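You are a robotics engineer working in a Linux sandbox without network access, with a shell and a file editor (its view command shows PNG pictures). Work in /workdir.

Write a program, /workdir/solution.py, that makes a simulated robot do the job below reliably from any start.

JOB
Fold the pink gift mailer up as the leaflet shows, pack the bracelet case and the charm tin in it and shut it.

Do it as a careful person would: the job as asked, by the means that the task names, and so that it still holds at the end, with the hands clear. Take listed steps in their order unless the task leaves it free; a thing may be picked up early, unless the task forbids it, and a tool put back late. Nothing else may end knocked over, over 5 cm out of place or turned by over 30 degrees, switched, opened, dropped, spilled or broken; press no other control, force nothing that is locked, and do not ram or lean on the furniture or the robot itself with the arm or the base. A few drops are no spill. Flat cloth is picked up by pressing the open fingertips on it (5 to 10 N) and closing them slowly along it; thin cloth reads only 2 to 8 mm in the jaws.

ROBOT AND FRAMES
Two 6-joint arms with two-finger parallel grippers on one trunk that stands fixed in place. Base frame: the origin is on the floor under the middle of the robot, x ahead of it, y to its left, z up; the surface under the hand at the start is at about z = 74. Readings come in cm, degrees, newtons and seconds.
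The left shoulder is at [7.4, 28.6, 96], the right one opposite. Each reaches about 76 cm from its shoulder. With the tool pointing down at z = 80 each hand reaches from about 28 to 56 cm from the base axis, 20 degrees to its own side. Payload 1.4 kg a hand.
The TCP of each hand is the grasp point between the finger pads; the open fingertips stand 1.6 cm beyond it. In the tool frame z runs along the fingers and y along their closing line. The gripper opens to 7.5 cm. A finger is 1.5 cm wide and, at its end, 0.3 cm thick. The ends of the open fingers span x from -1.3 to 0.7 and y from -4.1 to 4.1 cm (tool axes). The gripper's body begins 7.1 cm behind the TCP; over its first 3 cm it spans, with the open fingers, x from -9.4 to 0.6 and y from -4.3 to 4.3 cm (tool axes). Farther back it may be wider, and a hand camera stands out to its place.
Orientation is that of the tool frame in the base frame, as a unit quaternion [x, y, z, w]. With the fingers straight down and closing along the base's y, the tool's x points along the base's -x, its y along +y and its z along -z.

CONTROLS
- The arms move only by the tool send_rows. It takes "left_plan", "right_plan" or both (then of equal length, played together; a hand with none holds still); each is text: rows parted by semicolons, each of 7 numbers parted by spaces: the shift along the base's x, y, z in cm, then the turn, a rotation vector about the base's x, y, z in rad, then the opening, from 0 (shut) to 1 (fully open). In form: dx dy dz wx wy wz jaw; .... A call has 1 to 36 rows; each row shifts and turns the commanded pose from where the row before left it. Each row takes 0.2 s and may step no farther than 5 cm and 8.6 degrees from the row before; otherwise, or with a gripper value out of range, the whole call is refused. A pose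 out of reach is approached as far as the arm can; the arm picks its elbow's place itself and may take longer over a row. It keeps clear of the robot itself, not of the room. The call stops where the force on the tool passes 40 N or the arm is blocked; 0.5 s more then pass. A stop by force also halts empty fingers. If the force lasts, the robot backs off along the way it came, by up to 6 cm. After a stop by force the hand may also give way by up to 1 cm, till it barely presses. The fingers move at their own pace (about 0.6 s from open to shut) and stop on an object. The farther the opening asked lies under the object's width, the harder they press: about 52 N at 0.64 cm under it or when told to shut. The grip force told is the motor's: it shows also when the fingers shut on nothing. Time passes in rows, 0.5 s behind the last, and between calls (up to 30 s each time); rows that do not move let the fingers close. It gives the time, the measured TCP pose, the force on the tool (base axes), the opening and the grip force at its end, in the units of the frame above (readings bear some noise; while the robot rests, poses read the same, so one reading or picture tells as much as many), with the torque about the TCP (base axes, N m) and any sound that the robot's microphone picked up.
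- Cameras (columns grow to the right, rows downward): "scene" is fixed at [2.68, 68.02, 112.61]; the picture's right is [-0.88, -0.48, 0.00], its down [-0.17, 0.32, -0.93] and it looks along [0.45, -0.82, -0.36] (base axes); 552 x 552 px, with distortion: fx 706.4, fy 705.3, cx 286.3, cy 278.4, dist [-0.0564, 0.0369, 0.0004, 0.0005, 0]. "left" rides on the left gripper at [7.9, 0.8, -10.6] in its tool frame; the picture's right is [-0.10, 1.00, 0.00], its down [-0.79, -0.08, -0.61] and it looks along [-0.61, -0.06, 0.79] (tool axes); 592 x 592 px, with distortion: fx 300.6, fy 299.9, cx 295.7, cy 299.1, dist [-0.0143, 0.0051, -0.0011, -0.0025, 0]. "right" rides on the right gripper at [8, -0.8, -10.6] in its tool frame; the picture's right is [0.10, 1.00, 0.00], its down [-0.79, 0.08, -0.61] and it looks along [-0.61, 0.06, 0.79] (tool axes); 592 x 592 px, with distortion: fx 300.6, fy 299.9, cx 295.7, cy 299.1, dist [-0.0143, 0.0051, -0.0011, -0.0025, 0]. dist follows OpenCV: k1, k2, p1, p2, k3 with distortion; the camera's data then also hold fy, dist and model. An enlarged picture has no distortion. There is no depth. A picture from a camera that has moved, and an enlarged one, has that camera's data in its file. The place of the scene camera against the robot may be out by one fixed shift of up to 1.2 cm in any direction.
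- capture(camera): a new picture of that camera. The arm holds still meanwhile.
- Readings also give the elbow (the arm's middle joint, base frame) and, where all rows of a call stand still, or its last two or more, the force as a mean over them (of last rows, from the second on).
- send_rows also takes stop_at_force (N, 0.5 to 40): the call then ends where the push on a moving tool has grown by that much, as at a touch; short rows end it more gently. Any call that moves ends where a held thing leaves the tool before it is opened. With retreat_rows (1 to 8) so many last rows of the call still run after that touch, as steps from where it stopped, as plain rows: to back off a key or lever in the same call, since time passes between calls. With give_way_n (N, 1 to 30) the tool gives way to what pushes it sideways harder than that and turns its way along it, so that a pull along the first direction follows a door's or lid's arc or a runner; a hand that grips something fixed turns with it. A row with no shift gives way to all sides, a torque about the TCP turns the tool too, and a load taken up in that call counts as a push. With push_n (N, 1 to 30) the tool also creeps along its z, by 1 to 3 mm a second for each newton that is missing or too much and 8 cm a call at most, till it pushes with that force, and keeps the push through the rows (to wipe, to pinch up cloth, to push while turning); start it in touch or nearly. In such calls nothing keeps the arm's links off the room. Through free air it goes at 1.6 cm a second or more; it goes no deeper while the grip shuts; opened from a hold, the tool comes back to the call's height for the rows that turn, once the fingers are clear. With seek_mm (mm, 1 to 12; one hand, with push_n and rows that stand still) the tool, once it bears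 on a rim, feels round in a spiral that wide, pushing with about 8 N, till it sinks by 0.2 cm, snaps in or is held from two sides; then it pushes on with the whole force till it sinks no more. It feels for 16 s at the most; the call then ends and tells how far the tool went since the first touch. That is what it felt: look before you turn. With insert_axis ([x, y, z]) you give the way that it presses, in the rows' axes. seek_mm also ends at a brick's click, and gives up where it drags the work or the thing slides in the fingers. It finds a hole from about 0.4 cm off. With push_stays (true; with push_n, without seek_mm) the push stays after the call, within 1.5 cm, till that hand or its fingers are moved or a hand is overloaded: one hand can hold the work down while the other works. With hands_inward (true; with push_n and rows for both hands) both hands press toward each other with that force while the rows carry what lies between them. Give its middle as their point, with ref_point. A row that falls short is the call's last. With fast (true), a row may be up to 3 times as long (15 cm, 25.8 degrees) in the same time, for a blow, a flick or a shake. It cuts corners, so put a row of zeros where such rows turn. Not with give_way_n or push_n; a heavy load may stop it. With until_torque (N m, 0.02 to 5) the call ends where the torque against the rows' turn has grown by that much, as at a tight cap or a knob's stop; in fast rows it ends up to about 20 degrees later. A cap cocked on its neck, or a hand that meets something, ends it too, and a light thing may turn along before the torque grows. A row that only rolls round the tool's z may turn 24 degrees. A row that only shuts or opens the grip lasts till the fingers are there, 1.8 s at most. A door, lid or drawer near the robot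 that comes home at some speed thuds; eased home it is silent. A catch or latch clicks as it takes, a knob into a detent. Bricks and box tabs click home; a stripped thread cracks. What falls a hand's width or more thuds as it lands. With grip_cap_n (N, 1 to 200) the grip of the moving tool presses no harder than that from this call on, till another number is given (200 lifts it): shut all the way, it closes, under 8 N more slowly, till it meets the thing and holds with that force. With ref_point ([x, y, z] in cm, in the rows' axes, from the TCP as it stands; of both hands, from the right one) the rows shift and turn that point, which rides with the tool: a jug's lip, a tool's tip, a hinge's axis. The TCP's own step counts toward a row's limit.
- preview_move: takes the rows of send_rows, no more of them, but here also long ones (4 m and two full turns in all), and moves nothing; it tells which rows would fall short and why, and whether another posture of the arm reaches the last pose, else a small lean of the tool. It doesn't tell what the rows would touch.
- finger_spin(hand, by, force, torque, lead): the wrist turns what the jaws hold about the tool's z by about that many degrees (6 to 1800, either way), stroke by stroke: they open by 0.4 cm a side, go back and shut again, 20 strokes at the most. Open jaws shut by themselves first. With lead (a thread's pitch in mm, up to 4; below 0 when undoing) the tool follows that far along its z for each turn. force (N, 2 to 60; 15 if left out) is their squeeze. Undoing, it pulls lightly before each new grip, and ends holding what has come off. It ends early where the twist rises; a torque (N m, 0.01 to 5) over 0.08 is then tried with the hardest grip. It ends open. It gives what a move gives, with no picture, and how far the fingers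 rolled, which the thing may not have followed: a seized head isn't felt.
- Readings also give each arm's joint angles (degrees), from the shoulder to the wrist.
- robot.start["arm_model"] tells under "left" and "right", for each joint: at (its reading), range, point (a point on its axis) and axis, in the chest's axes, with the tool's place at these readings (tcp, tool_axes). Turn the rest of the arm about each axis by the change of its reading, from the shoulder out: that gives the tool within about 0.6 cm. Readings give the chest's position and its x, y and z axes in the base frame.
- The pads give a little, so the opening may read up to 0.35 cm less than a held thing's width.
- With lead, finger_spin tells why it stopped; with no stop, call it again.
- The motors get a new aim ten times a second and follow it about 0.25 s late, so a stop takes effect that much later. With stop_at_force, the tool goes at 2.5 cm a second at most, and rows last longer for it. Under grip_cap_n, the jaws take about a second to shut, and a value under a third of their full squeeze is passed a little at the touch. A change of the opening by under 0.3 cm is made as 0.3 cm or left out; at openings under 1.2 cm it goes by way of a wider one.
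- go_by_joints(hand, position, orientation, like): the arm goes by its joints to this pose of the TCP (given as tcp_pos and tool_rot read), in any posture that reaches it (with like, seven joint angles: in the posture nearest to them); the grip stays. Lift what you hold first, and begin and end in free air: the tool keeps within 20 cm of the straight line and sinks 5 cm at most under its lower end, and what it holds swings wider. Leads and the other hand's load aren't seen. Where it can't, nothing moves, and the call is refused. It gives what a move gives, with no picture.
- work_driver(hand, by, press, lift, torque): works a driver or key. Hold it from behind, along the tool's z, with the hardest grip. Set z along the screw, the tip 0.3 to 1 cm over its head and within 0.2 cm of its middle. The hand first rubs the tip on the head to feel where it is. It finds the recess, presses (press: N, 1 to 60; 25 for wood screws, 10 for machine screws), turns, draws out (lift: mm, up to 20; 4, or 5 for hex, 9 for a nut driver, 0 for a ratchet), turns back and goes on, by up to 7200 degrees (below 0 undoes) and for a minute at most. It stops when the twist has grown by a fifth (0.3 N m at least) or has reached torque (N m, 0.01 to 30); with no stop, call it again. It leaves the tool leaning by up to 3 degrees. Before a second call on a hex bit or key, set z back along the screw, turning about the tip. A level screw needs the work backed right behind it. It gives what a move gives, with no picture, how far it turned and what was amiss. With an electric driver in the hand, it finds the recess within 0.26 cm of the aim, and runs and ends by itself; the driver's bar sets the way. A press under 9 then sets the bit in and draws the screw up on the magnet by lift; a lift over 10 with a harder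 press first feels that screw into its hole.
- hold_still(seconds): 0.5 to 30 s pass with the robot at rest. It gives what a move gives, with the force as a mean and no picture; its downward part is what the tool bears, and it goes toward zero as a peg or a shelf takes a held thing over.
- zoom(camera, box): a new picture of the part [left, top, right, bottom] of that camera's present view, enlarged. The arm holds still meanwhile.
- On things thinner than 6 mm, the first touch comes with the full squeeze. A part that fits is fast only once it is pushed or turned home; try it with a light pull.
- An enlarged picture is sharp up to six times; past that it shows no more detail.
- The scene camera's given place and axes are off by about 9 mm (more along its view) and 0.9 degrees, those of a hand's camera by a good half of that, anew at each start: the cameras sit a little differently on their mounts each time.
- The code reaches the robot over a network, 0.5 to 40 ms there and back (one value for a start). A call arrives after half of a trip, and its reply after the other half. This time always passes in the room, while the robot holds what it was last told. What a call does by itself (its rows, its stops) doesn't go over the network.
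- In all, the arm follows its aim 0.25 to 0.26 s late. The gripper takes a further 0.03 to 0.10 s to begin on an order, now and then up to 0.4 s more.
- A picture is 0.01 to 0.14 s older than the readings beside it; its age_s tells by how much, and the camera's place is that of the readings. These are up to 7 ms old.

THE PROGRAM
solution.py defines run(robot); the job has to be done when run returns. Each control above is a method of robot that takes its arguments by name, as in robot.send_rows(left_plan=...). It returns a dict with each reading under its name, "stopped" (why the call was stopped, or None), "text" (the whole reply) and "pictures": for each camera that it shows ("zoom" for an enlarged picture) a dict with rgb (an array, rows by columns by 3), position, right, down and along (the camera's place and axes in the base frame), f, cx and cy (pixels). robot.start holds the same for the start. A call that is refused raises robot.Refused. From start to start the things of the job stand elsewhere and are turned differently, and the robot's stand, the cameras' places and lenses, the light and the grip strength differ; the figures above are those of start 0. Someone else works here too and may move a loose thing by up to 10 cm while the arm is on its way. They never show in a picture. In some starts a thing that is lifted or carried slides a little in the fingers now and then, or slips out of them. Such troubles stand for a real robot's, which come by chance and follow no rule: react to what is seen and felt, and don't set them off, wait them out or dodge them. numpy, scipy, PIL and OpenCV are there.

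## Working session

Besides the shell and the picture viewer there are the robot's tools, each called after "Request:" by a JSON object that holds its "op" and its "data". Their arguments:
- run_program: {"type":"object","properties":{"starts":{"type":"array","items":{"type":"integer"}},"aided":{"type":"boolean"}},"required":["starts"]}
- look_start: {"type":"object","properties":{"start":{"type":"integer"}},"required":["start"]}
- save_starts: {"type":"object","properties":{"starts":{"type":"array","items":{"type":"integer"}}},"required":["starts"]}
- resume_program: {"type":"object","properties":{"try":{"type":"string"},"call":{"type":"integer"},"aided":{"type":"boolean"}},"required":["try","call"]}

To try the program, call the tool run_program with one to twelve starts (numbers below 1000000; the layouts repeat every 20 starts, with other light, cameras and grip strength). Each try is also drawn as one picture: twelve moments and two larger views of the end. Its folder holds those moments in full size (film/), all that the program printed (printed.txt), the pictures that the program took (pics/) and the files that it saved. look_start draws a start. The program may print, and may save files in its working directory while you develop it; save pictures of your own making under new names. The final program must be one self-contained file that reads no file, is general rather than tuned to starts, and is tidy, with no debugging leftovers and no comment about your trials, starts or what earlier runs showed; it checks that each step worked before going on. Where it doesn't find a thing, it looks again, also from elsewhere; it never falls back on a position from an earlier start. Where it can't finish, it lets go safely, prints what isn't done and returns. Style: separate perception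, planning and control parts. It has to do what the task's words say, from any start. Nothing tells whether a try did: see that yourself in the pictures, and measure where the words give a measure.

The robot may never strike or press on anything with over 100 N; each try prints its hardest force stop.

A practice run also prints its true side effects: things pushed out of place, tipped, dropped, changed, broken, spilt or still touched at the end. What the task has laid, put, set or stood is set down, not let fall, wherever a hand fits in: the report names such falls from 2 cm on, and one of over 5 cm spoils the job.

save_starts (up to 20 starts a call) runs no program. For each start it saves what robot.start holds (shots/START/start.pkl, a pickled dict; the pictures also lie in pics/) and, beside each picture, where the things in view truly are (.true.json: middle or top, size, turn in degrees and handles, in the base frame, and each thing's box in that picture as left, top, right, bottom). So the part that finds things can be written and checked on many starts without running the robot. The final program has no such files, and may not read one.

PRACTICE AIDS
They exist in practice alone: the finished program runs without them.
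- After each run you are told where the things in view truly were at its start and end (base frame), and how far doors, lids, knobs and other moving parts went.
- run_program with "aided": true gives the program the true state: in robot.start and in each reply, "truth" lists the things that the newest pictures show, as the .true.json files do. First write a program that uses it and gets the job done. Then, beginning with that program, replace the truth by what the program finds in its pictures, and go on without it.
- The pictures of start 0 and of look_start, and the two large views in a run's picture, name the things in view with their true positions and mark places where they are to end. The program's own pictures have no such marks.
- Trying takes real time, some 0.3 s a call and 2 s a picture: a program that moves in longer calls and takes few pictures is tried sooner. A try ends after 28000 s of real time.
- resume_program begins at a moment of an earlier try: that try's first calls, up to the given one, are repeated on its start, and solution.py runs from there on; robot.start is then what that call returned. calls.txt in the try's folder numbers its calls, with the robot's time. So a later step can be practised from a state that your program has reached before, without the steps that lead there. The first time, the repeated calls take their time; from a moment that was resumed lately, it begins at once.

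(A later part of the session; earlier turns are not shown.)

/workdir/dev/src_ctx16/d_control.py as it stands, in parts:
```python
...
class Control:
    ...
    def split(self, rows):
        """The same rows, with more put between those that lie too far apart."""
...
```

Request:
{"op": "resume_program", "data": {"try": "091_start211", "call": 507, "aided": true}}

```text
start 211: the program ran to its end; ended at 983 s after 72 calls; force stops 0; side effects: none; picture: runs/094_start211/film.png
truly, at the start (base frame, cm): pink gift mailer middle [32.3, -1.7, 74.1], turned 168.0 degrees; bracelet case middle [36.0, -46.5, 74.9], turned 1.0 degrees; pink gift mailer inside top [32.3, -1.9, 74.3], turned 168.0 degrees; charm tin middle [25.7, 30.0, 74.8], turned -16.0 degrees; pink gift mailer lid middle [28.1, -21.8, 74.1], turned to 0.0 degrees (shut 90.0, open 0.0); pink gift mailer left lid wing middle [38.2, -24.3, 74.1], turned to 0.0 degrees (shut 90.0, open 0.0); pink gift mailer right front ear middle [23.1, 10.7, 74.1], turned to -0.0 degrees (shut 90.0, open 0.0); pink gift mailer back wall middle [30.2, -12.0, 74.1], turned to -0.0 degrees (shut 90.0, open 0.0); pink gift mailer left back ear middle [41.5, -14.1, 74.1], turned to 0.0 degrees (shut 90.0, open 0.0); pink gift mailer lid flap middle [26.2, -31.2, 74.1], turned to 0.0 degrees (shut 90.0, open 0.0); pink gift mailer front wall middle [34.4, 8.6, 74.1], turned to -0.0 degrees (shut 90.0, open 0.0); pink gift mailer right side middle [21.0, 0.6, 74.1], turned to -0.0 degrees (shut 90.0, open 0.0); pink gift mailer wall top middle [35.1, 11.7, 74.1], turned to -0.0 degrees (shut 90.0, open 0.0); pink gift mailer inner wall middle [35.7, 14.8, 74.1], turned to -0.0 degrees (shut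 90.0, open 0.0); pink gift mailer right lid wing middle [17.9, -20.0, 74.1], turned to 0.0 degrees (shut 90.0, open 0.0); mailer leaflet middle [59.0, -23.9, 87.3], turned -96.0 degrees
truly, at the end (base frame, cm): pink gift mailer middle [30.2, 5.9, 74.2], turned -179.0 degrees; bracelet case middle [36.0, -46.5, 74.9], turned 1.0 degrees; pink gift mailer inside top [30.2, 5.8, 74.3], turned -179.0 degrees; charm tin middle [25.6, 37.6, 74.8], turned -16.0 degrees; pink gift mailer right back ear middle [24.1, -1.6, 77.5], turned to 87.3 degrees (shut 90.0, open 0.0); pink gift mailer left back ear middle [36.3, -1.1, 77.2], turned to 94.3 degrees (shut 90.0, open 0.0); pink gift mailer left side middle [39.1, 6.1, 77.0], turned to 85.1 degrees (shut 90.0, open 0.0); pink gift mailer right side middle [21.1, 5.8, 77.0], turned to 80.3 degrees (shut 90.0, open 0.0); pink gift mailer back wall middle [30.4, -4.6, 74.2], turned to -0.0 degrees (shut 90.0, open 0.0); pink gift mailer right front ear middle [23.9, 13.2, 77.5], turned to 88.4 degrees (shut 90.0, open 0.0); pink gift mailer left front ear middle [36.1, 13.7, 77.2], turned to 83.2 degrees (shut 90.0, open 0.0); pink gift mailer inner wall middle [29.9, 22.7, 74.9], turned to 15.8 degrees (shut 90.0, open 0.0); pink gift mailer front wall middle [30.1, 16.4, 74.2], turned to 0.0 degrees (shut 90.0, open 0.0); pink gift mailer lid middle [30.6, -14.6, 74.1], turned to 0.0 degrees (shut 90.0, open 0.0); pink gift mailer wall top middle [30.0, 19.6, 74.2], turned to 0.4 degrees (shut 90.0, open 0.0); pink gift mailer right lid wing middle [20.2, -15.1, 74.2], turned to 0.4 degrees (shut 90.0, open 0.0)
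truly, parts that move: pink gift mailer lid turns from 90 (shut) to 0 (open) degrees: 0 at the start, -0.1 to 0 on the way, 0 at the end; pink gift mailer left lid wing turns from 90 (shut) to 0 (open) degrees: 0 at the start, 0 to 0.4 on the way, 0.4 at the end; pink gift mailer right front ear turns from 90 (shut) to 0 (open) degrees: -0 at the start, -0 to 88.8 on the way, 88.4 at the end; pink gift mailer back wall turns from 90 (shut) to 0 (open) degrees: -0 at the start, -0.5 to 0.6 on the way, -0 at the end; pink gift mailer left back ear turns from 90 (shut) to 0 (open) degrees: 0 at the start, -5.2 to 169.7 on the way, 94.3 at the end; pink gift mailer lid flap turns from 90 (shut) to 0 (open) degrees: 0 at the start, 0 to 0.3 on the way, 0.2 at the end; pink gift mailer front wall turns from 90 (shut) to 0 (open) degrees: -0 at the start, -0 to 0.6 on the way, 0 at the end; pink gift mailer right side turns from 90 (shut) to 0 (open) degrees: -0 at the start, -0 to 80.8 on the way, 80.3 at the end
```

```bash
cd /workdir; grep -E "STEP|sweep_ear|LOOK|TROUBLE" runs/094_start211/log.txt | cut -c1-170 | head -40
```

```text
STEP #507 fold the far front ear  t=0 [31.2  5.9  0.1]
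LOOK #538 left ok pose[29.7  6.1 -0.5] err[-0.6  0.   0.5] fBE=-5(+4.4) nFE=88(-3.8) nBE=87(+0.8)
  #544 sweep_ear:390  l[12.8 4. 2.5] lag[-0.4 0.8 -0. ] F[-1. 1. 2.] | 
  #545 sweep_ear:393  l[6.4 4.5 2.9] lag[0.3 0.1 0.4] F[-5. 2. 3.] | fFE=140
  #546 sweep_ear:394  l[6.4 4.4 2.7] lag[0.5 0.1 0.5] F[-1. 2. 4.] | fFE=141
  #547 sweep_ear:394  l[6.3 4.4 2.6] lag[0.6 0.1 0.6] F[-0. 2. 3.] | fFE=140
  #548 sweep_ear:394  l[6.3 4.3 2.5] lag[0.7 0.1 0.6] F[1. 2. 4.] | 
  #550 sweep_ear:396  l[5.2 11. 2.5] lag[0.2 0.6 -0. ] F[-5. -1. 1.] | fFE=83
LOOK #559 left ok pose[30.1  6.1 -0.5] err[-0.2 -0.1  0.5] fS=85(+0.7) fFE=83(-0.1) fBE=-5(+4.4) nFE=88(-3.6)
STEP #559 fold the far back ear  t=938 [30.1  6.1 -0.5]
  #565 sweep_ear:390  r[12. -12.4 2.5] lag[-0.5 -0.3 0. ] F[1. 1. 2.] | 
  #566 sweep_ear:393  r[7.1 -3.7 2.7] lag[0.5 0.4 0.2] F[-6. -5. 3.] box 30.2 5.9 74.1 y1 t0 | fBE=170
  #567 sweep_ear:394  r[6.7 -4. 2.4] lag[0.6 0.4 0.1] F[5. 4. -2.] | fBE=165
  #568 sweep_ear:394  r[6.6 -4.1 2.4] lag[0.5 0.4 0.1] F[5. 3. -4.] | fBE=162
  #570 sweep_ear:396  r[5.1 -10.3 2.4] lag[0.1 0. -0.1] F[4. 4. -4.] | fBE=94
LOOK #579 right ok pose[30.   5.4 -0.1] err[-0.2 -0.5 -1.1] fS=85(+0.7) fFE=83(+2.1) fBE=94(+0.2)
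STEP #579 roll the front wall and lock its tabs  t=983 [30.   5.4 -0.1]
```

```bash
cd /workdir; awk '/STEP #946/,/STEP #1[0-9][0-9][0-9]/' runs/091_start210/log.txt | grep -v "park\|picture_from\|rise:" | cut -c1-210 | head -90; cat dev/shutstat.py
```

```text
STEP #946 shut the lid  t=1554 [39.4  6.6 -3. ]
  #947 come_over:121  l[-0.2 7.8 8.8] lag[-0.2 0.5 -0.1] F[8. -2. -1.] w4.06 g0 | 
  #948 pinch_front:486  l[-0.2 7.8 4. ] lag[-0.2 0.5 0.2] F[-2. 0. 3.] w3.99 g0 | 
  #949 pinch_front:487  l[-0.1 7.7 4. ] lag[-0.1 0.4 0.2] F[0. 0. 2.] w0.92 g30 box 39.5 6.4 74.2 y-3 t0 | I=92
  #950 pinch_front:488  l[-0.1 7.7 3.9] lag[-0.1 0.4 0.1] F[-0. 1. 8.] w0.92 g30 | 
  #951 come_over:121  r[-0.2 -31.1 9.2] lag[-0.2 -0.9 0.3] F[-5. 0. 1.] w3.07 g0 | 
  #952 lift_lid:508  r[-0. -29.2 2.9] lag[-0. -0.6 0.5] F[-0. -1. 3.] w3.07 g0 | 
  #953 lift_lid:509  r[0.1 -28.5 3.2] lag[0.1 0.1 0.8] F[-1. -1. 4.] w0.23 g30 | Fl=66
  #954 lift_lid:510  r[0.3 -20.6 17.5] lag[0.3 -0.1 0.1] F[-7. -6. -2.] w0.23 g30 box 39.6 6.3 74.4 y-2 t2 | L=12 Fl=59
  #956 lift_lid:512  r[-0. -25.9 10.8] lag[-0. -0.1 0.1] F[6. 4. -2.] w0.23 g30 box 39.5 6.3 74.3 y-3 t1 | L=2 Fl=72
  #957 lift_lid:513  r[0. -25.8 10.8] lag[0. -0.1 0.1] F[5. 3. -2.] w3.04 g0 | L=-1 Fl=67
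  #958 lift_lid:514  r[0.5 -25.4 15.8] lag[0.5 -0. -0.1] F[1. -0. -3.] w3.04 g0 box 39.5 6.3 74.2 y-3 t0 | 
LOOK #962 right ok pose[39.4  7.2 -2.8] err[-0.1  0.9  0.2] R=88(-3.0) B=-0(+10.8?) L=-1(+0.1?) Fl=67(+0.8)
  #963 come_over:121  r[0.2 -34.4 11.6] lag[0.2 -0.6 0.2] F[-1. 1. 2.] | B=10
  #964 raise_back:536  r[-0.3 -34.2 3.7] lag[-0.3 -0.4 0.5] F[-1. 1. 2.] | 
  #965 raise_back:537  r[-0. -31.4 1.6] lag[-0. -0.6 0.3] F[-2. -0. 3.] | 
  #966 raise_back:538  r[0. -30.9 1.3] lag[0. -0.5 0.3] F[-1. -1. 3.] | 
  #967 raise_back:539  r[-0.2 -26.8 1.1] lag[-0.2 -0.4 0.1] F[4. -1. -4.] | 
  #968 raise_back:540  r[-0.3 -14.5 14.5] lag[-0.3 -0.5 0.5] F[-1. -1. 3.] | B=60 L=9
  #969 raise_back:544  r[-0.4 -11.9 10.4] lag[-0.4 -0.5 0.4] F[-1. -2. 3.] | B=65 L=8 Fl=66
  #970 raise_back:544  r[-0.3 -10.6 5.4] lag[-0.3 -0.6 0.4] F[-1. -3. 3.] | B=63 L=3
  #971 raise_back:544  r[-0.2 -8.6 5.6] lag[-0.2 -0.4 0.6] F[-3. -4. 6.] | B=82 L=1
  #972 raise_back:545  r[-0.2 -8. 5.6] lag[-0.3 -0.1 1.1] F[-4. -5. 7.] | B=89
  #973 close_lid:569  r[-0.1 -6.2 13.7] lag[-0.1 -0.3 0.6] F[-5. -4. 2.] | B=90 L=10
  #974 close_lid:570  l[-0.2 8.3 3.6] lag[-0.2 0.6 -0.2] F[6. -2. -2.] w1.22 g0 box 39.5 6.8 74.1 y-3 t0 | R=87 L=8
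  #975 close_lid:571  l[-0. 8.6 5. ] lag[-0. 0.9 -0.3] F[-4. -1. 3.] w1.91 g0 box 39.6 7.2 74.1 y-2 t0 | L=6
  #976 close_lid:572  r[-0.3 -2.4 11. ] lag[-0.3 -0.5 0.4] F[-5. -4. 3.] | L=40
  #977 close_lid:573  r[0.1 -2.3 10.2] lag[0.1 -0.2 0. ] F[6. 4. -0.] box 40.0 7.2 74.1 y-2 t0 | I=93 L=48
  #978 close_lid:574  r[-0.2 -2.8 9. ] lag[-0.2 -0.7 -0.3] F[2. 1. 1.] | L=54
  #979 close_lid:575  r[0.1 -2.3 9.4] lag[-0.1 -0.7 -0.2] F[-7. -6. 2.] box 40.3 7.2 74.1 y-1 t0 | R=86 L=52
  #980 close_lid:575  r[0.1 -2.2 9.4] lag[-0. -0.8 -0.1] F[0. -4. 3.] | 
  #981 close_lid:575  r[0. -2.1 9.3] lag[0. -0.7 -0.1] F[-1. -3. 4.] | L=54
  #982 close_lid:576  l[-0.4 9. 13.4] lag[-0.4 0.7 -0.2] F[6. 2. -3.] box 40.3 7.4 74.1 y-1 t0 | 
  #983 close_lid:577  l[-0.2 6.1 10.1] lag[-0.2 0.7 0.3] F[2. 3. 2.] | Fl=110
  #984 close_lid:578  l[-0.1 6.1 8.7] lag[-0.1 0.6 0.3] F[-1. 2. 3.] r[0.1 -1.9 9.1] lag[0.1 -0.3 0.3] F[-5. -5. 4.] box 40.3 7.4 74.1 y-2 t0 | L=56 Fl=112
  #985 close_lid:578  l[-0.1 6.2 7.5] lag[-0.1 0.5 0.2] F[-1. 1. 1.] r[0.1 -1.4 8.6] lag[0.1 -0.2 0.5] F[-3. -6. 6.] box 40.4 7.6 74.1 y-1 t0 | L=60 Fl=116
  #986 close_lid:578  l[0. 6.8 7.1] lag[0. 0.5 -0.1] F[-7. -2. 0.] r[0.2 -0.9 8.5] lag[0.2 -0.1 0.8] F[-3. -6. 8.] box 40.5 8.0 74.1 y-2 t0 | L=62
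  #987 close_lid:580  l[0.2 12.5 8.6] lag[0.2 0.5 0.1] F[-4. -2. 1.] | L=67 Fl=68
  #988 close_lid:582  r[0.3 -1. 7.2] lag[0.3 -0.3 -0.1] F[-5. -4. 3.] | L=76
  #989 close_lid:582  r[0.3 -1.1 6.7] lag[0.3 -0.5 -0.1] F[-5. -3. 4.] | L=80 Fl=65
  #991 close_lid:584  r[0.2 -1.4 7.3] lag[0.2 -0.7 -0. ] F[6. 4. -1.] | B=89 L=77 Fl=60
  #992 close_lid:585  r[0.7 -5.9 15.2] lag[0.5 -0.3 -0.1] F[0. 1. -4.] box 40.6 8.3 74.1 y-2 t0 | B=57 L=50 fBE=89 nBE=89
LOOK #997 SHOWS False B=57 L=47 Fl=60 fW=89 nW=96
LOOK #997 left ok pose[40.6  8.9 -2.3] err[ 0.   0.6 -0.3] B=57(-9.3?) L=47(+2.6) Fl=60(+0.7) fW=89(-0.7) nBE=89(+2.7) nW=96(-2.7)
STEP #997 shut the lid  t=1652 [40.6  8.9 -2.3]
  #999 come_over:121  l[0. 7.7 23.5] lag[0. 0.4 0.1] F[-6. 2. -2.] w4.19 g0 | 
  #1000 pinch_front:486  l[-0.3 8. 4. ] lag[-0.3 0.7 0.2] F[-6. 1. 1.] w3.89 g0 | B=50
  #1001 pinch_front:487  l[0.1 8. 4. ] lag[0.1 0.7 0.2] F[-1. -0. 2.] w0.89 g37 box 40.6 8.8 74.2 y-2 t0 | I=94 B=49
  #1002 pinch_front:488  l[0.1 8. 4. ] lag[0.1 0.7 0.2] F[4. -1. 10.] w0.89 g38 | 
  #1003 come_over:121  r[0. -17.7 14. ] lag[0. -0.7 -0. ] F[-6. 0. 1.] | 
  #1004 raise_back:544  r[-0.2 -11.8 10.5] lag[-0.2 -0.4 0.5] F[-1. 0. 3.] | 
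  #1005 raise_back:544  r[-0.2 -10.4 5.6] lag[-0.2 -0.4 0.6] F[-1. -2. 3.] | B=53
  #1006 raise_back:544  r[-0.3 -8.7 5.5] lag[-0.3 -0.5 0.5] F[-6. -4. 4.] | B=74
  #1007 raise_back:545  r[-0.2 -8.1 5.6] lag[-0.5 -0.3 1. ] F[-6. -5. 7.] | B=80
  #1008 close_lid:569  r[-0.2 -6. 13.8] lag[-0.2 -0.1 0.6] F[-7. -3. 1.] | B=62 L=52
  #1009 close_lid:570  l[-0. 8.4 3.8] lag[-0. 0.7 -0. ] F[-3. 1. -1.] w1.22 g1 | R=85
  #1010 close_lid:571  l[0.2 8.3 5.2] lag[0.2 0.6 -0.1] F[-5. -3. 3.] w1.82 g0 box 40.6 8.6 74.1 y-2 t0 | 
  #1011 close_lid:572  r[-0.4 -2.6 12.8] lag[-0.4 -0.7 2.2] F[-1. -25. 22.] box 40.8 10.2 74.1 y-2 t0 | F=90 B=66 L=56 fBE=98
  #1012 close_lid:573  r[0.1 -2.3 10.2] lag[0.1 -0.2 0. ] F[7. 5. -1.] box 41.0 8.9 74.1 y-2 t0 | F=90 B=83 L=60 fBE=89 fW=87 nBE=91
  #1013 close_lid:574  r[-0. -2.8 8.9] lag[-0. -0.6 -0.4] F[6. 2. -1.] | B=85 L=65
  #1014 close_lid:575  r[0. -2.4 9.1] lag[0. -0.8 -0.5] F[-1. -1. -2.] | 
  #1015 close_lid:575  r[0.1 -2.2 9.3] lag[0.1 -0.7 -0.5] F[1. -2. -2.] | 
  #1016 close_lid:576  l[-0.4 9. 13.4] lag[-0.4 0.8 -0.2] F[6. 3. -2.] box 41.0 8.7 74.1 y-2 t0 | nS=91
  #1017 close_lid:577  l[-0.2 6. 10. ] lag[-0.2 0.5 0.2] F[-1. 3. 2.] | Fl=96
  #1018 close_lid:578  l[-0.1 5.8 8.9] lag[-0.1 0.3 0.5] F[-0. 2. 3.] r[0.3 -2. 9. ] lag[0.3 -0.3 0.2] F[-7. -5. 2.] box 41.1 7.9 74.2 y-2 t0 | L=69 Fl=92 nBE=90
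  #1019 close_lid:578  l[-0.1 6. 7.8] lag[-0.1 0.3 0.5] F[-2. 1. 3.] r[0.2 -1.6 8.3] lag[0.2 -0.4 0.1] F[-6. -5. 2.] | B=86 L=75
  #1020 close_lid:578  l[0.1 6.4 7.6] lag[0.1 0.1 0.4] F[-6. -2. 2.] r[0.2 -1.1 8.2] lag[0.2 -0.2 0.6] F[-5. -7. 7.] | B=90 L=70 Fl=97 fBE=90
  #1021 close_lid:580  l[0.4 12.4 8.7] lag[0.4 0.4 0.2] F[-6. -3. 1.] | 
  #1022 close_lid:582  r[0.2 -0.7 8.1] lag[0.2 -0. 0.8] F[-3. -7. 12.] box 41.1 8.3 74.1 y-2 t0 | 
  #1023 close_lid:582  r[0.1 -0.2 8. ] lag[0.1 0.3 1.2] F[-2. -7. 15.] box 41.1 8.7 74.1 y-2 t0 | 
  #1025 close_lid:584  r[0.2 -0.5 8.2] lag[0.2 0.1 0.9] F[6. 1. 6.] | B=87 L=74 Fl=93
  #1026 close_lid:585  r[0.5 -5.9 15.3] lag[0.3 -0.2 0. ] F[1. 2. -3.] | B=60 L=52 Fl=68 fBE=89
LOOK #1031 SHOWS False B=60 L=46 Fl=68 fW=88 nW=96
LOOK #1031 left ok pose[41.1  9.4 -2. ] err[0.1 0.6 0. ] B=60(-36.8?) L=46(-18.7) Fl=68(-28.2) fBE=89(+2.7?) fW=88(-67.7) nW=96(-8.3)
STEP #1031 fold the far wing  t=1719 [41.1  9.4 -2. ]
import sys,re,glob,pickle
for d in sys.argv[1:]:
    try: L=open(d+'/log.txt').read().split('\n')
    except: continue
    st={}; box=None; on=False; out=''; est=None; k=0
    for l in L:
        if l.startswith('STEP'):
            if on and out: print(d[5:],out); out=''
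            on='shut the lid' in l; k=0
            if on: est=[float(v) for v in re.search(r'\[(.*)\]',l).group(1).split()]
        m=re.search(r'box ([\d.-]+) ([\d.-]+) [\d.]+ y(-?\d+)',l)
        if m: box=[float(v) for v in m.groups()]
        if l.startswith('  #'):
            for n,v in re.findall(r' (B|L|Fl|fW|nW|R)=(-?\d+)',l): st[n]=int(v)
        if not on: continue
        if l.startswith('LOOK') and 'pose' in l and k==0:
            e2=[float(v) for v in re.search(r'pose\[(.*?)\]',l).group(1).split()]; out+='dest%+.1f '%(e2[1]-est[1]); est=e2
        if 'pinch_front' in l and 'F[' in l and 'g' in l and k==0: b0=box
        if 'close_lid' in l:
            k+=1; ln=int(re.search(r'close_lid:(\d+)',l).group(1))
            if k==1: l0=ln; out+='b%+.1f '%(box[1]-est[1])
            r=ln-l0
            if r in (2,8): out+='|%d y%+.1f x%+.1f B%d L%d '%(r,box[1]-est[1],box[0]-est[0],st.get('B',0),st.get('L',0))
            if r==8: out+='F%d '%st['Fl']
            if r==9: out+='%d/%d '%(st['L'],st['Fl']); last='y%+.1f '%(box[1]-est[1])
            if r==11: out+=last+'|rel %d/%d '%(st['L'],st['Fl'])
            if r==16: out+='|end B%d L%d y%+.1f'%(st['B'],st['L'],box[1]-est[1])
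    if out: print(d[5:],out)
```

```bash
cd /workdir; python3 dev/shutstat.py runs/075_* runs/077_* runs/085_* runs/091_* 2>&1 | cut -c1-200; awk '/shut the lid/,/DONE/' runs/091_start212/log.txt | grep -v "park\|picture_from\|rise:" | cut -c1-210 | sed -n 28,70p
```

```text
075_start121 dest+0.2 b-1.1 |2 y-0.5 x-0.5 B90 L10 |8 y-0.7 x-0.3 B90 L57 F106 67/114 72/117 76/110 y-0.7 |rel 82/94 |end B89 L91 y-0.9
075_start122 dest+0.2 b-0.5 |2 y-0.1 x+0.4 B90 L11 |8 y-0.3 x+0.9 B90 L57 F107 64/114 69/118 76/110 y-0.3 |rel 81/94 |end B89 L91 y-0.3
075_start123 dest+0.4 b-0.3 |2 y+0.4 x-0.2 B90 L9 |8 y+0.3 x+0.4 B90 L56 F111 60/116 67/118 72/112 y+0.3 |rel 75/97 |end B88 L90 y+0.3
075_start124 dest+0.4 b-0.3 |2 y+0.3 x+0.6 B90 L10 |8 y+0.1 x+0.9 B90 L58 F108 63/113 69/116 76/107 y+0.1 |rel 80/94 |end B89 L90 y+0.1
075_start127 dest+0.2 b+0.4 |2 y+1.0 x+0.9 B90 L9 |8 y+0.8 x+1.5 B90 L56 F107 63/112 67/116 74/106 y+0.8 |rel 78/95 |end B88 L90 y+0.8
075_start128 dest+0.4 b-0.1 |2 y+0.7 x+1.1 B90 L7 |8 y+0.5 x+1.4 B90 L56 F110 62/116 68/119 74/114 y+0.7 |rel 76/98 |end B88 L91 y+0.7
075_start132 dest+0.1 b+0.1 |2 y+0.5 x+2.1 B90 L10 |8 y+0.4 x+2.4 B90 L56 F109 62/114 68/118 74/112 y+0.4 |rel 79/96 |end B88 L91 y+0.4
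075_start133 dest+0.1 b-0.1 |2 y+0.2 x+0.5 B90 L11 |8 y-0.1 x+1.0 B90 L60 F107 64/113 69/118 74/112 y-0.1 |rel 79/95 |end B88 L91 y-0.1
077_start140 dest+0.2 b+0.0 |2 y+0.5 x+0.1 B90 L9 |8 y+0.4 x+0.7 B90 L57 F107 63/113 69/116 76/107 y+0.4 |rel 81/94 |end B89 L90 y+0.4
077_start141 dest+0.1 b-0.9 |2 y-0.7 x-0.4 B91 L12 |8 y-0.9 x+0.0 B89 L61 F103 71/108 77/110 83/94 y-1.1 |rel 83/94 |end B88 L92 y-1.1
077_start142 dest+0.3 b-0.7 |2 y-0.2 x+0.8 B91 L10 |8 y-0.4 x+1.3 B91 L58 F108 64/113 71/115 74/109 y-0.4 |rel 77/97 |end B88 L90 y-0.4
077_start145 dest+0.1 b+0.1 |2 y+0.4 x+0.5 B90 L10 |8 y+0.2 x+0.7 B90 L59 F106 64/112 72/113 81/94 y-0.1 |rel 81/94 |end B87 L91 y-0.1
077_start146 dest+0.1 b+0.0 |2 y+0.5 x-0.5 B90 L13 |8 y+0.2 x-0.1 B89 L60 F107 67/116 72/118 76/110 y+0.2 |rel 82/94 |end B89 L91 y+0.2
077_start149 dest+0.1 b-0.4 |2 y-0.1 x+0.1 B90 L12 |8 y-0.4 x+0.4 B90 L59 F108 63/114 69/117 76/111 y-0.4 |rel 77/98 |end B88 L90 y-0.4
077_start150 dest+0.3 b-1.0 |2 y-0.3 x+0.5 B90 L9 |8 y-0.5 x+1.0 B90 L57 F108 63/113 69/116 74/110 y-0.5 |rel 76/98 |end B88 L91 y-0.5
085_start151 dest+0.0 b+0.1 |2 y+0.4 x+0.2 B91 L11 |8 y+0.2 x+0.5 B89 L62 F107 71/110 76/113 82/94 y+0.0 |rel 82/94 |end B89 L92 y+0.0
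085_start152 dest+0.0 dest+0.2 b+0.1 |2 y+0.4 x+2.0 B90 L12 |8 y+0.1 x+2.4 B89 L62 F102 68/111 74/113 77/108 y+0.1 |rel 82/94 |end B88 L92 y+0.1
085_start153 dest+0.5 b-0.3 |2 y+0.3 x+0.6 B90 L11 |8 y+0.2 x+1.0 B90 L59 F107 64/113 70/115 77/106 y+0.2 |rel 82/94 |end B88 L91 y+0.2
085_start154 dest+0.2 b+0.0 |2 y+0.3 x+0.3 B90 L10 |8 y+0.2 x+1.0 B90 L57 F105 68/109 75/109 82/94 y+0.2 |rel 82/94 |end B87 L93 y+0.2
085_start155 dest+0.1 b+0.3 |2 y+0.5 x-0.2 B90 L12 |8 y+0.3 x+0.0 B90 L59 F106 64/116 69/119 73/118 y+0.7 |rel 77/97 |end B88 L92 y+0.7
085_start156 dest+0.1 b-0.1 |2 y+0.2 x-0.4 B90 L10 |8 y+0.1 x+0.0 B90 L57 F108 62/113 68/116 74/110 y+0.1 |rel 79/95 |end B88 L91 y+0.1
085_start157 dest+0.2 b-0.1 |2 y+0.4 x+0.9 B90 L9 |8 y+0.4 x+1.4 B90 L55 F108 61/114 68/116 74/111 y+0.4 |rel 80/95 |end B87 L91 y+0.4
085_start159 dest+0.3 b-0.2 |2 y+0.3 x-0.5 B90 L9 |8 y+0.2 x-0.1 B90 L56 F107 61/113 67/116 76/105 y+0.2 |rel 80/95 |end B88 L89 y+0.2
091_start201 dest+0.0 dest+0.2 b-1.0 |2 y-0.7 x-0.6 B90 L10 |8 y-0.8 x+0.1 B90 L57 F108 63/112 70/116 77/105 y-0.8 |rel 81/94 |end B88 L91 y-0.8
091_start202 dest+0.1 b-0.4 |2 y-0.2 x+0.4 B90 L10 |8 y-0.3 x+1.0 B90 L58 F106 64/111 72/113 77/106 y-0.3 |rel 80/94 |end B88 L92 y-0.3
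091_start207 dest+0.3 b+0.4 |2 y+0.6 x+1.0 B90 L13 |8 y+0.2 x+1.3 B89 L62 F105 66/110 72/112 77/103 y+0.2 |rel 80/94 |end B87 L90 y+0.2
091_start210 dest+0.6 b-0.9 |2 y+0.0 x+0.2 B90 L6 |8 y+0.2 x+0.9 B90 L54 F110 56/112 60/116 62/116 y+0.8 |rel 67/68 |end B57 L50 y+1.1
091_start210 b-0.1 |2 y-0.3 x+0.0 B62 L52 |8 y-0.2 x+0.4 B85 L65 F96 69/92 75/92 70/97 y-1.0 |rel 70/97 |end B60 L52 y-0.2
091_start210 b-0.3 |2 y-0.3 x+0.1 B62 L53 |8 y+1.6 x+0.2 B82 L54 F68 54/70 55/76 55/73 y+2.3 |rel 68/55 |end B52 L51 y+2.5
091_start210 b-0.3 |2 y-0.3 x+0.0 B60 L56 
091_start210 b-0.3 |2 y-0.3 x-0.1 B61 L55 
091_start211 dest+0.8 b+0.0 |2 y+0.9 x+0.1 B91 L8 |8 y+0.8 x+0.4 B91 L57 F106 63/113 68/116 74/110 y+0.8 |rel 75/99 |end B88 L90 y+0.8
091_start212 dest+0.2 b-0.2 |2 y+0.3 x+2.0 B90 L11 |8 y+0.1 x+2.4 B90 L58 F108 62/113 69/115 75/109 y+0.2 |rel 80/95 |end B87 L90 y+0.2
091_start213 dest+0.1 b-0.2 |2 y+0.1 x+0.5 B90 L12 |8 y-0.2 x+1.0 B89 L62 F107 68/113 73/116 77/111 y-0.2 |rel 79/97 |end B88 L92 y-0.2
091_start214 dest+0.0 b+0.2 |2 y+0.5 x+0.6 B90 L10 |8 y+0.4 x+1.1 B90 L60 F108 66/111 73/113 81/94 y+0.2 |rel 81/94 |end B88 L92 y+0.0
  #710 close_lid:573  r[-0.1 -2. 10.2] lag[-0.1 0.1 0. ] F[7. 4. 1.] box 42.9 6.7 74.1 y1 t0 | R=85 L=54
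  #711 close_lid:574  r[-0.3 -2.4 9. ] lag[-0.3 -0.3 -0.3] F[3. 2. 1.] | L=60
  #712 close_lid:575  r[0. -2.2 9.3] lag[-0.2 -0.3 -0.2] F[-6. -2. 0.] | L=58
  #713 close_lid:576  l[-0.3 8.6 13.4] lag[-0.3 0.3 -0.2] F[7. 1. -1.] | I=94
  #714 close_lid:577  l[-0.2 5.6 10. ] lag[-0.2 0.1 0.2] F[2. 3. -0.] | Fl=108
  #715 close_lid:578  l[-0.2 5.6 8.7] lag[-0.2 0.1 0.3] F[-0. 1. 3.] r[0. -1.6 8.9] lag[0. -0. 0.1] F[-6. -5. 4.] box 43.1 6.8 74.1 y1 t0 | L=62 Fl=113
  #716 close_lid:578  l[-0.1 5.8 7.6] lag[-0.1 0.1 0.3] F[-3. 2. 1.] r[0. -1.3 8.2] lag[0. -0.2 0. ] F[-6. -6. 4.] | L=69 Fl=115
  #717 close_lid:578  l[0.1 6.3 7.4] lag[0.1 0. 0.2] F[-5. 1. 1.] r[0. -1. 7.6] lag[0. -0.2 -0. ] F[-5. -5. 4.] box 43.1 6.8 74.1 y0 t0 | L=75 Fl=109
  #718 close_lid:580  l[0.3 12. 8.8] lag[0.3 0. 0.3] F[-6. -2. 1.] | B=87 L=80 Fl=95
  #719 close_lid:582  r[0.1 -1.2 6.9] lag[0.1 -0.5 -0.4] F[-8. -5. 3.] | L=84 Fl=94
  #720 close_lid:582  r[0.1 -1. 6.3] lag[0.1 -0.5 -0.5] F[-6. -4. 2.] | L=89 Fl=90 nBE=92
  #722 close_lid:584  r[-0.1 -1.2 7. ] lag[-0.1 -0.5 -0.3] F[6. 5. -1.] | L=90 Fl=89 nBE=90
  #723 close_lid:585  r[0.4 -5.6 15.1] lag[0.4 0.1 -0.2] F[0. 2. -3.] | 
LOOK #728 SHOWS True B=88 L=90 Fl=89 fW=96 nW=97
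STEP #728 press the lid home  t=1325 [41.2  6.8  0.8]
  #729 come_over:121  l[-0.2 7.1 9.2] lag[-0.2 0. 0.2] F[0. 0. 2.] w2.11 g0 | 
  #730 press_front:475  l[-0.2 7.2 7.9] lag[-0.2 0.1 0.3] F[-0. -1. 2.] | 
  #731 press_front:476  l[-0.1 7.2 7.5] lag[-0.1 0.1 0.3] F[-0. 0. 2.] | 
  #732 press_front:476  l[-0.2 7.2 7.2] lag[-0.2 0.1 0.3] F[-1. 0. 3.] | 
  #733 press_front:476  l[-0.1 7.1 6.9] lag[-0.1 0. 0.2] F[-1. -0. 3.] | 
  #734 press_front:476  l[-0.2 7.2 6.6] lag[-0.2 0.1 0.3] F[-4. 3. 2.] | 
  #735 press_front:476  l[-0.2 7.1 6.3] lag[-0.2 0. 0.3] F[-1. 0. 4.] | 
  #736 press_front:476  l[-0.1 7.2 6. ] lag[-0.1 0.1 0.3] F[-1. 0. 3.] | L=92 Fl=88
  #737 press_front:476  l[-0.1 7.3 6. ] lag[-0.1 0.2 0.6] F[1. -1. 7.] | 
  #738 press_front:476  l[-0. 7.3 5.9] lag[-0. 0.2 0.8] F[-1. -3. 10.] | 
  #739 press_front:476  l[-0.1 7.2 5.6] lag[-0.1 0.1 -0.5] F[0. -1. 24.] | R=90 I=90 Fl=86
  #740 press_front:476  l[-0.1 7.2 5.5] lag[-0.1 0.1 -0.4] F[-2. 1. 26.] | 
  #742 press_front:479  l[-0.1 7. 7.3] lag[-0.1 -0.1 -0.3] F[-0. 1. -4.] | I=89
LOOK #747 SHOWS True B=88 L=92 Fl=87 fW=96 nW=97
DONE #747 t=1350
```

```bash
cd /workdir; cat > dev/shut2.py <<'EOF'
import sys,re
for d in sys.argv[1:]:
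    try: L=open(d+'/log.txt').read().split('\n')
    except: continue
    on=False; out=''; k=0; box=None
    for l in L:
        m=re.search(r'box ([\d.-]+) ([\d.-]+) [\d.]+ y(-?\d+)',l)
        if m: box=[float(v) for v in m.groups()]
        if l.startswith('STEP'):
            if on: print(d[5:],out); break
            on='shut the lid' in l; b0=box
        if not on: continue
        m=re.search(r' l\[(.*?)\] lag\[(.*?)\]',l)
        if m and ('pinch_front' in l or 'close_lid' in l):
            k+=1; lag=[float(v) for v in m.group(2).split()]
            if k in (1,3,4,5,7,8,9,10): out+=' %s%+.1f(%+.1f)'%({1:'pre',3:'pin',4:'b1',5:'b2',7:'fl',8:'s1',9:'s2',10:'s3'}[k],lag[1],box[1]-b0[1])
            if k==9: out+=' z%+.1f'%lag[2]
EOF
python3 dev/shut2.py runs/075_* runs/077_* runs/085_* runs/091_*
```

```text
075_start121  pre+0.2(+0.0) pin+0.0(+0.0) b1+0.2(+0.2) b2+0.4(+0.5) fl+0.1(+0.3) s1-0.0(+0.3) s2-0.0(+0.3) z+0.2 s3+0.0(+0.3)
075_start122  pre+0.1(+0.0) pin+0.1(+0.0) b1+0.2(+0.3) b2+0.4(+0.4) fl+0.1(+0.2) s1-0.0(+0.2) s2-0.0(+0.2) z+0.5 s3+0.0(+0.2)
075_start123  pre+0.2(+0.0) pin+0.3(+0.3) b1+0.4(+0.7) b2+0.6(+1.0) fl+0.1(+0.9) s1+0.1(+0.9) s2+0.1(+0.9) z+0.1 s3+0.1(+0.9)
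075_start124  pre+0.3(+0.0) pin+0.3(+0.2) b1+0.3(+0.4) b2+0.6(+0.8) fl+0.2(+0.6) s1+0.1(+0.6) s2+0.1(+0.6) z-0.0 s3+0.1(+0.6)
075_start127  pre+0.1(+0.0) pin+0.1(+0.0) b1+0.2(+0.3) b2+0.4(+0.5) fl+0.2(+0.3) s1+0.1(+0.3) s2+0.0(+0.3) z+0.3 s3+0.0(+0.3)
075_start128  pre+0.3(+0.0) pin+0.3(+0.2) b1+0.4(+0.5) b2+0.7(+1.0) fl+0.3(+0.8) s1+0.2(+0.8) s2+0.2(+0.8) z+0.4 s3+0.2(+1.0)
075_start132  pre+0.2(+0.0) pin+0.2(+0.0) b1+0.3(+0.4) b2+0.6(+0.5) fl+0.1(+0.4) s1+0.2(+0.4) s2+0.1(+0.4) z+0.3 s3+0.1(+0.4)
075_start133  pre+0.1(+0.0) pin-0.0(+0.0) b1+0.2(+0.2) b2+0.3(+0.2) fl-0.1(-0.1) s1-0.1(-0.1) s2-0.2(-0.1) z+0.1 s3-0.2(-0.1)
077_start140  pre+0.3(+0.0) pin+0.2(+0.0) b1+0.4(+0.5) b2+0.5(+0.5) fl+0.2(+0.4) s1+0.2(+0.4) s2+0.1(+0.4) z+0.3 s3+0.1(+0.4)
077_start141  pre+0.1(+0.0) pin+0.1(+0.0) b1+0.3(+0.3) b2+0.4(+0.3) fl+0.2(+0.1) s1+0.1(+0.1) s2+0.0(+0.1) z+0.1 s3-0.0(-0.1)
077_start142  pre+0.0(+0.0) pin-0.1(+0.0) b1+0.3(+0.6) b2+0.2(+0.5) fl-0.1(+0.3) s1-0.1(+0.3) s2-0.2(+0.3) z+0.3 s3-0.2(+0.3)
077_start145  pre+0.1(+0.0) pin+0.1(+0.0) b1+0.2(+0.1) b2+0.4(+0.3) fl+0.1(+0.1) s1+0.1(+0.1) s2-0.0(+0.1) z+0.2 s3-0.1(-0.2)
077_start146  pre+0.1(+0.0) pin-0.0(+0.0) b1+0.3(+0.4) b2+0.5(+0.6) fl+0.0(+0.3) s1-0.0(+0.3) s2+0.0(+0.3) z+0.1 s3+0.1(+0.3)
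077_start149  pre-0.0(+0.0) pin-0.1(+0.0) b1+0.1(-0.1) b2+0.2(+0.2) fl-0.1(-0.1) s1-0.1(-0.1) s2-0.1(-0.1) z+0.1 s3-0.1(-0.1)
077_start150  pre+0.1(+0.0) pin-0.0(+0.0) b1+0.1(+0.3) b2+0.5(+0.7) fl+0.1(+0.5) s1+0.0(+0.5) s2+0.0(+0.5) z+0.4 s3-0.0(+0.5)
085_start151  pre+0.1(+0.0) pin+0.1(+0.0) b1+0.2(+0.2) b2+0.4(+0.3) fl-0.0(+0.1) s1-0.1(+0.1) s2-0.1(+0.1) z+0.2 s3-0.1(-0.1)
085_start152  pre+0.1(+0.0) pin+0.0(+0.0) b1+0.2(+0.2) b2+0.4(+0.3) fl+0.1(+0.0) s1-0.0(+0.0) s2-0.0(+0.0) z+0.2 s3-0.1(+0.0)
085_start153  pre+0.4(+0.0) pin+0.3(+0.2) b1+0.4(+0.7) b2+0.5(+0.8) fl+0.2(+0.7) s1+0.2(+0.7) s2+0.1(+0.7) z+0.0 s3+0.1(+0.7)
085_start154  pre+0.2(+0.0) pin+0.1(+0.0) b1+0.2(+0.4) b2+0.4(+0.4) fl+0.1(+0.3) s1+0.1(+0.3) s2+0.1(+0.3) z+0.4 s3-0.0(+0.3)
085_start155  pre+0.0(+0.0) pin-0.1(+0.0) b1+0.2(+0.1) b2+0.2(+0.1) fl-0.0(-0.1) s1-0.1(-0.1) s2-0.2(-0.1) z+0.3 s3-0.2(+0.3)
085_start156  pre+0.0(+0.0) pin-0.0(+0.0) b1+0.1(+0.3) b2+0.3(+0.3) fl+0.1(+0.2) s1+0.1(+0.2) s2+0.0(+0.2) z+0.2 s3-0.0(+0.2)
085_start157  pre+0.4(+0.0) pin+0.3(+0.2) b1+0.4(+0.4) b2+0.6(+0.6) fl+0.2(+0.6) s1+0.2(+0.6) s2+0.2(+0.6) z+0.4 s3+0.1(+0.6)
085_start159  pre+0.3(+0.0) pin+0.2(+0.2) b1+0.3(+0.5) b2+0.4(+0.7) fl+0.2(+0.6) s1+0.1(+0.6) s2+0.1(+0.6) z+0.5 s3+0.1(+0.6)
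091_start201  pre+0.5(+0.0) pin+0.2(+0.0) b1+0.3(+0.3) b2+0.4(+0.3) fl+0.2(+0.2) s1+0.1(+0.2) s2-0.0(+0.2) z+0.2 s3+0.1(+0.2)
091_start202  pre+0.1(+0.0) pin+0.0(+0.0) b1+0.3(+0.2) b2+0.4(+0.2) fl+0.1(+0.1) s1+0.0(+0.1) s2+0.0(+0.1) z+0.7 s3-0.0(+0.1)
091_start207  pre+0.2(+0.0) pin+0.1(+0.0) b1+0.2(+0.1) b2+0.1(+0.2) fl-0.2(-0.2) s1-0.2(-0.2) s2-0.2(-0.2) z+0.1 s3-0.3(-0.2)
091_start210  pre+0.5(+0.0) pin+0.4(+0.4) b1+0.6(+0.8) b2+0.9(+1.2) fl+0.7(+1.4) s1+0.6(+1.4) s2+0.5(+1.6) z+0.2 s3+0.5(+2.0)
091_start211  pre+0.7(+0.0) pin+0.6(+0.6) b1+0.5(+1.1) b2+0.8(+1.4) fl+0.5(+1.3) s1+0.5(+1.3) s2+0.4(+1.3) z+0.3 s3+0.3(+1.3)
091_start212  pre+0.2(+0.0) pin+0.1(+0.0) b1+0.2(+0.3) b2+0.4(+0.5) fl+0.1(+0.3) s1+0.1(+0.4) s2+0.1(+0.4) z+0.3 s3+0.0(+0.4)
091_start213  pre+0.1(+0.0) pin-0.0(+0.0) b1+0.2(+0.2) b2+0.3(+0.2) fl-0.1(-0.1) s1-0.1(-0.1) s2-0.2(-0.1) z-0.1 s3-0.2(-0.1)
091_start214  pre+0.1(+0.0) pin-0.0(+0.0) b1+0.3(+0.3) b2+0.4(+0.3) fl+0.0(+0.2) s1-0.0(+0.2) s2-0.0(+0.2) z+0.4 s3-0.0(+0.0)
```

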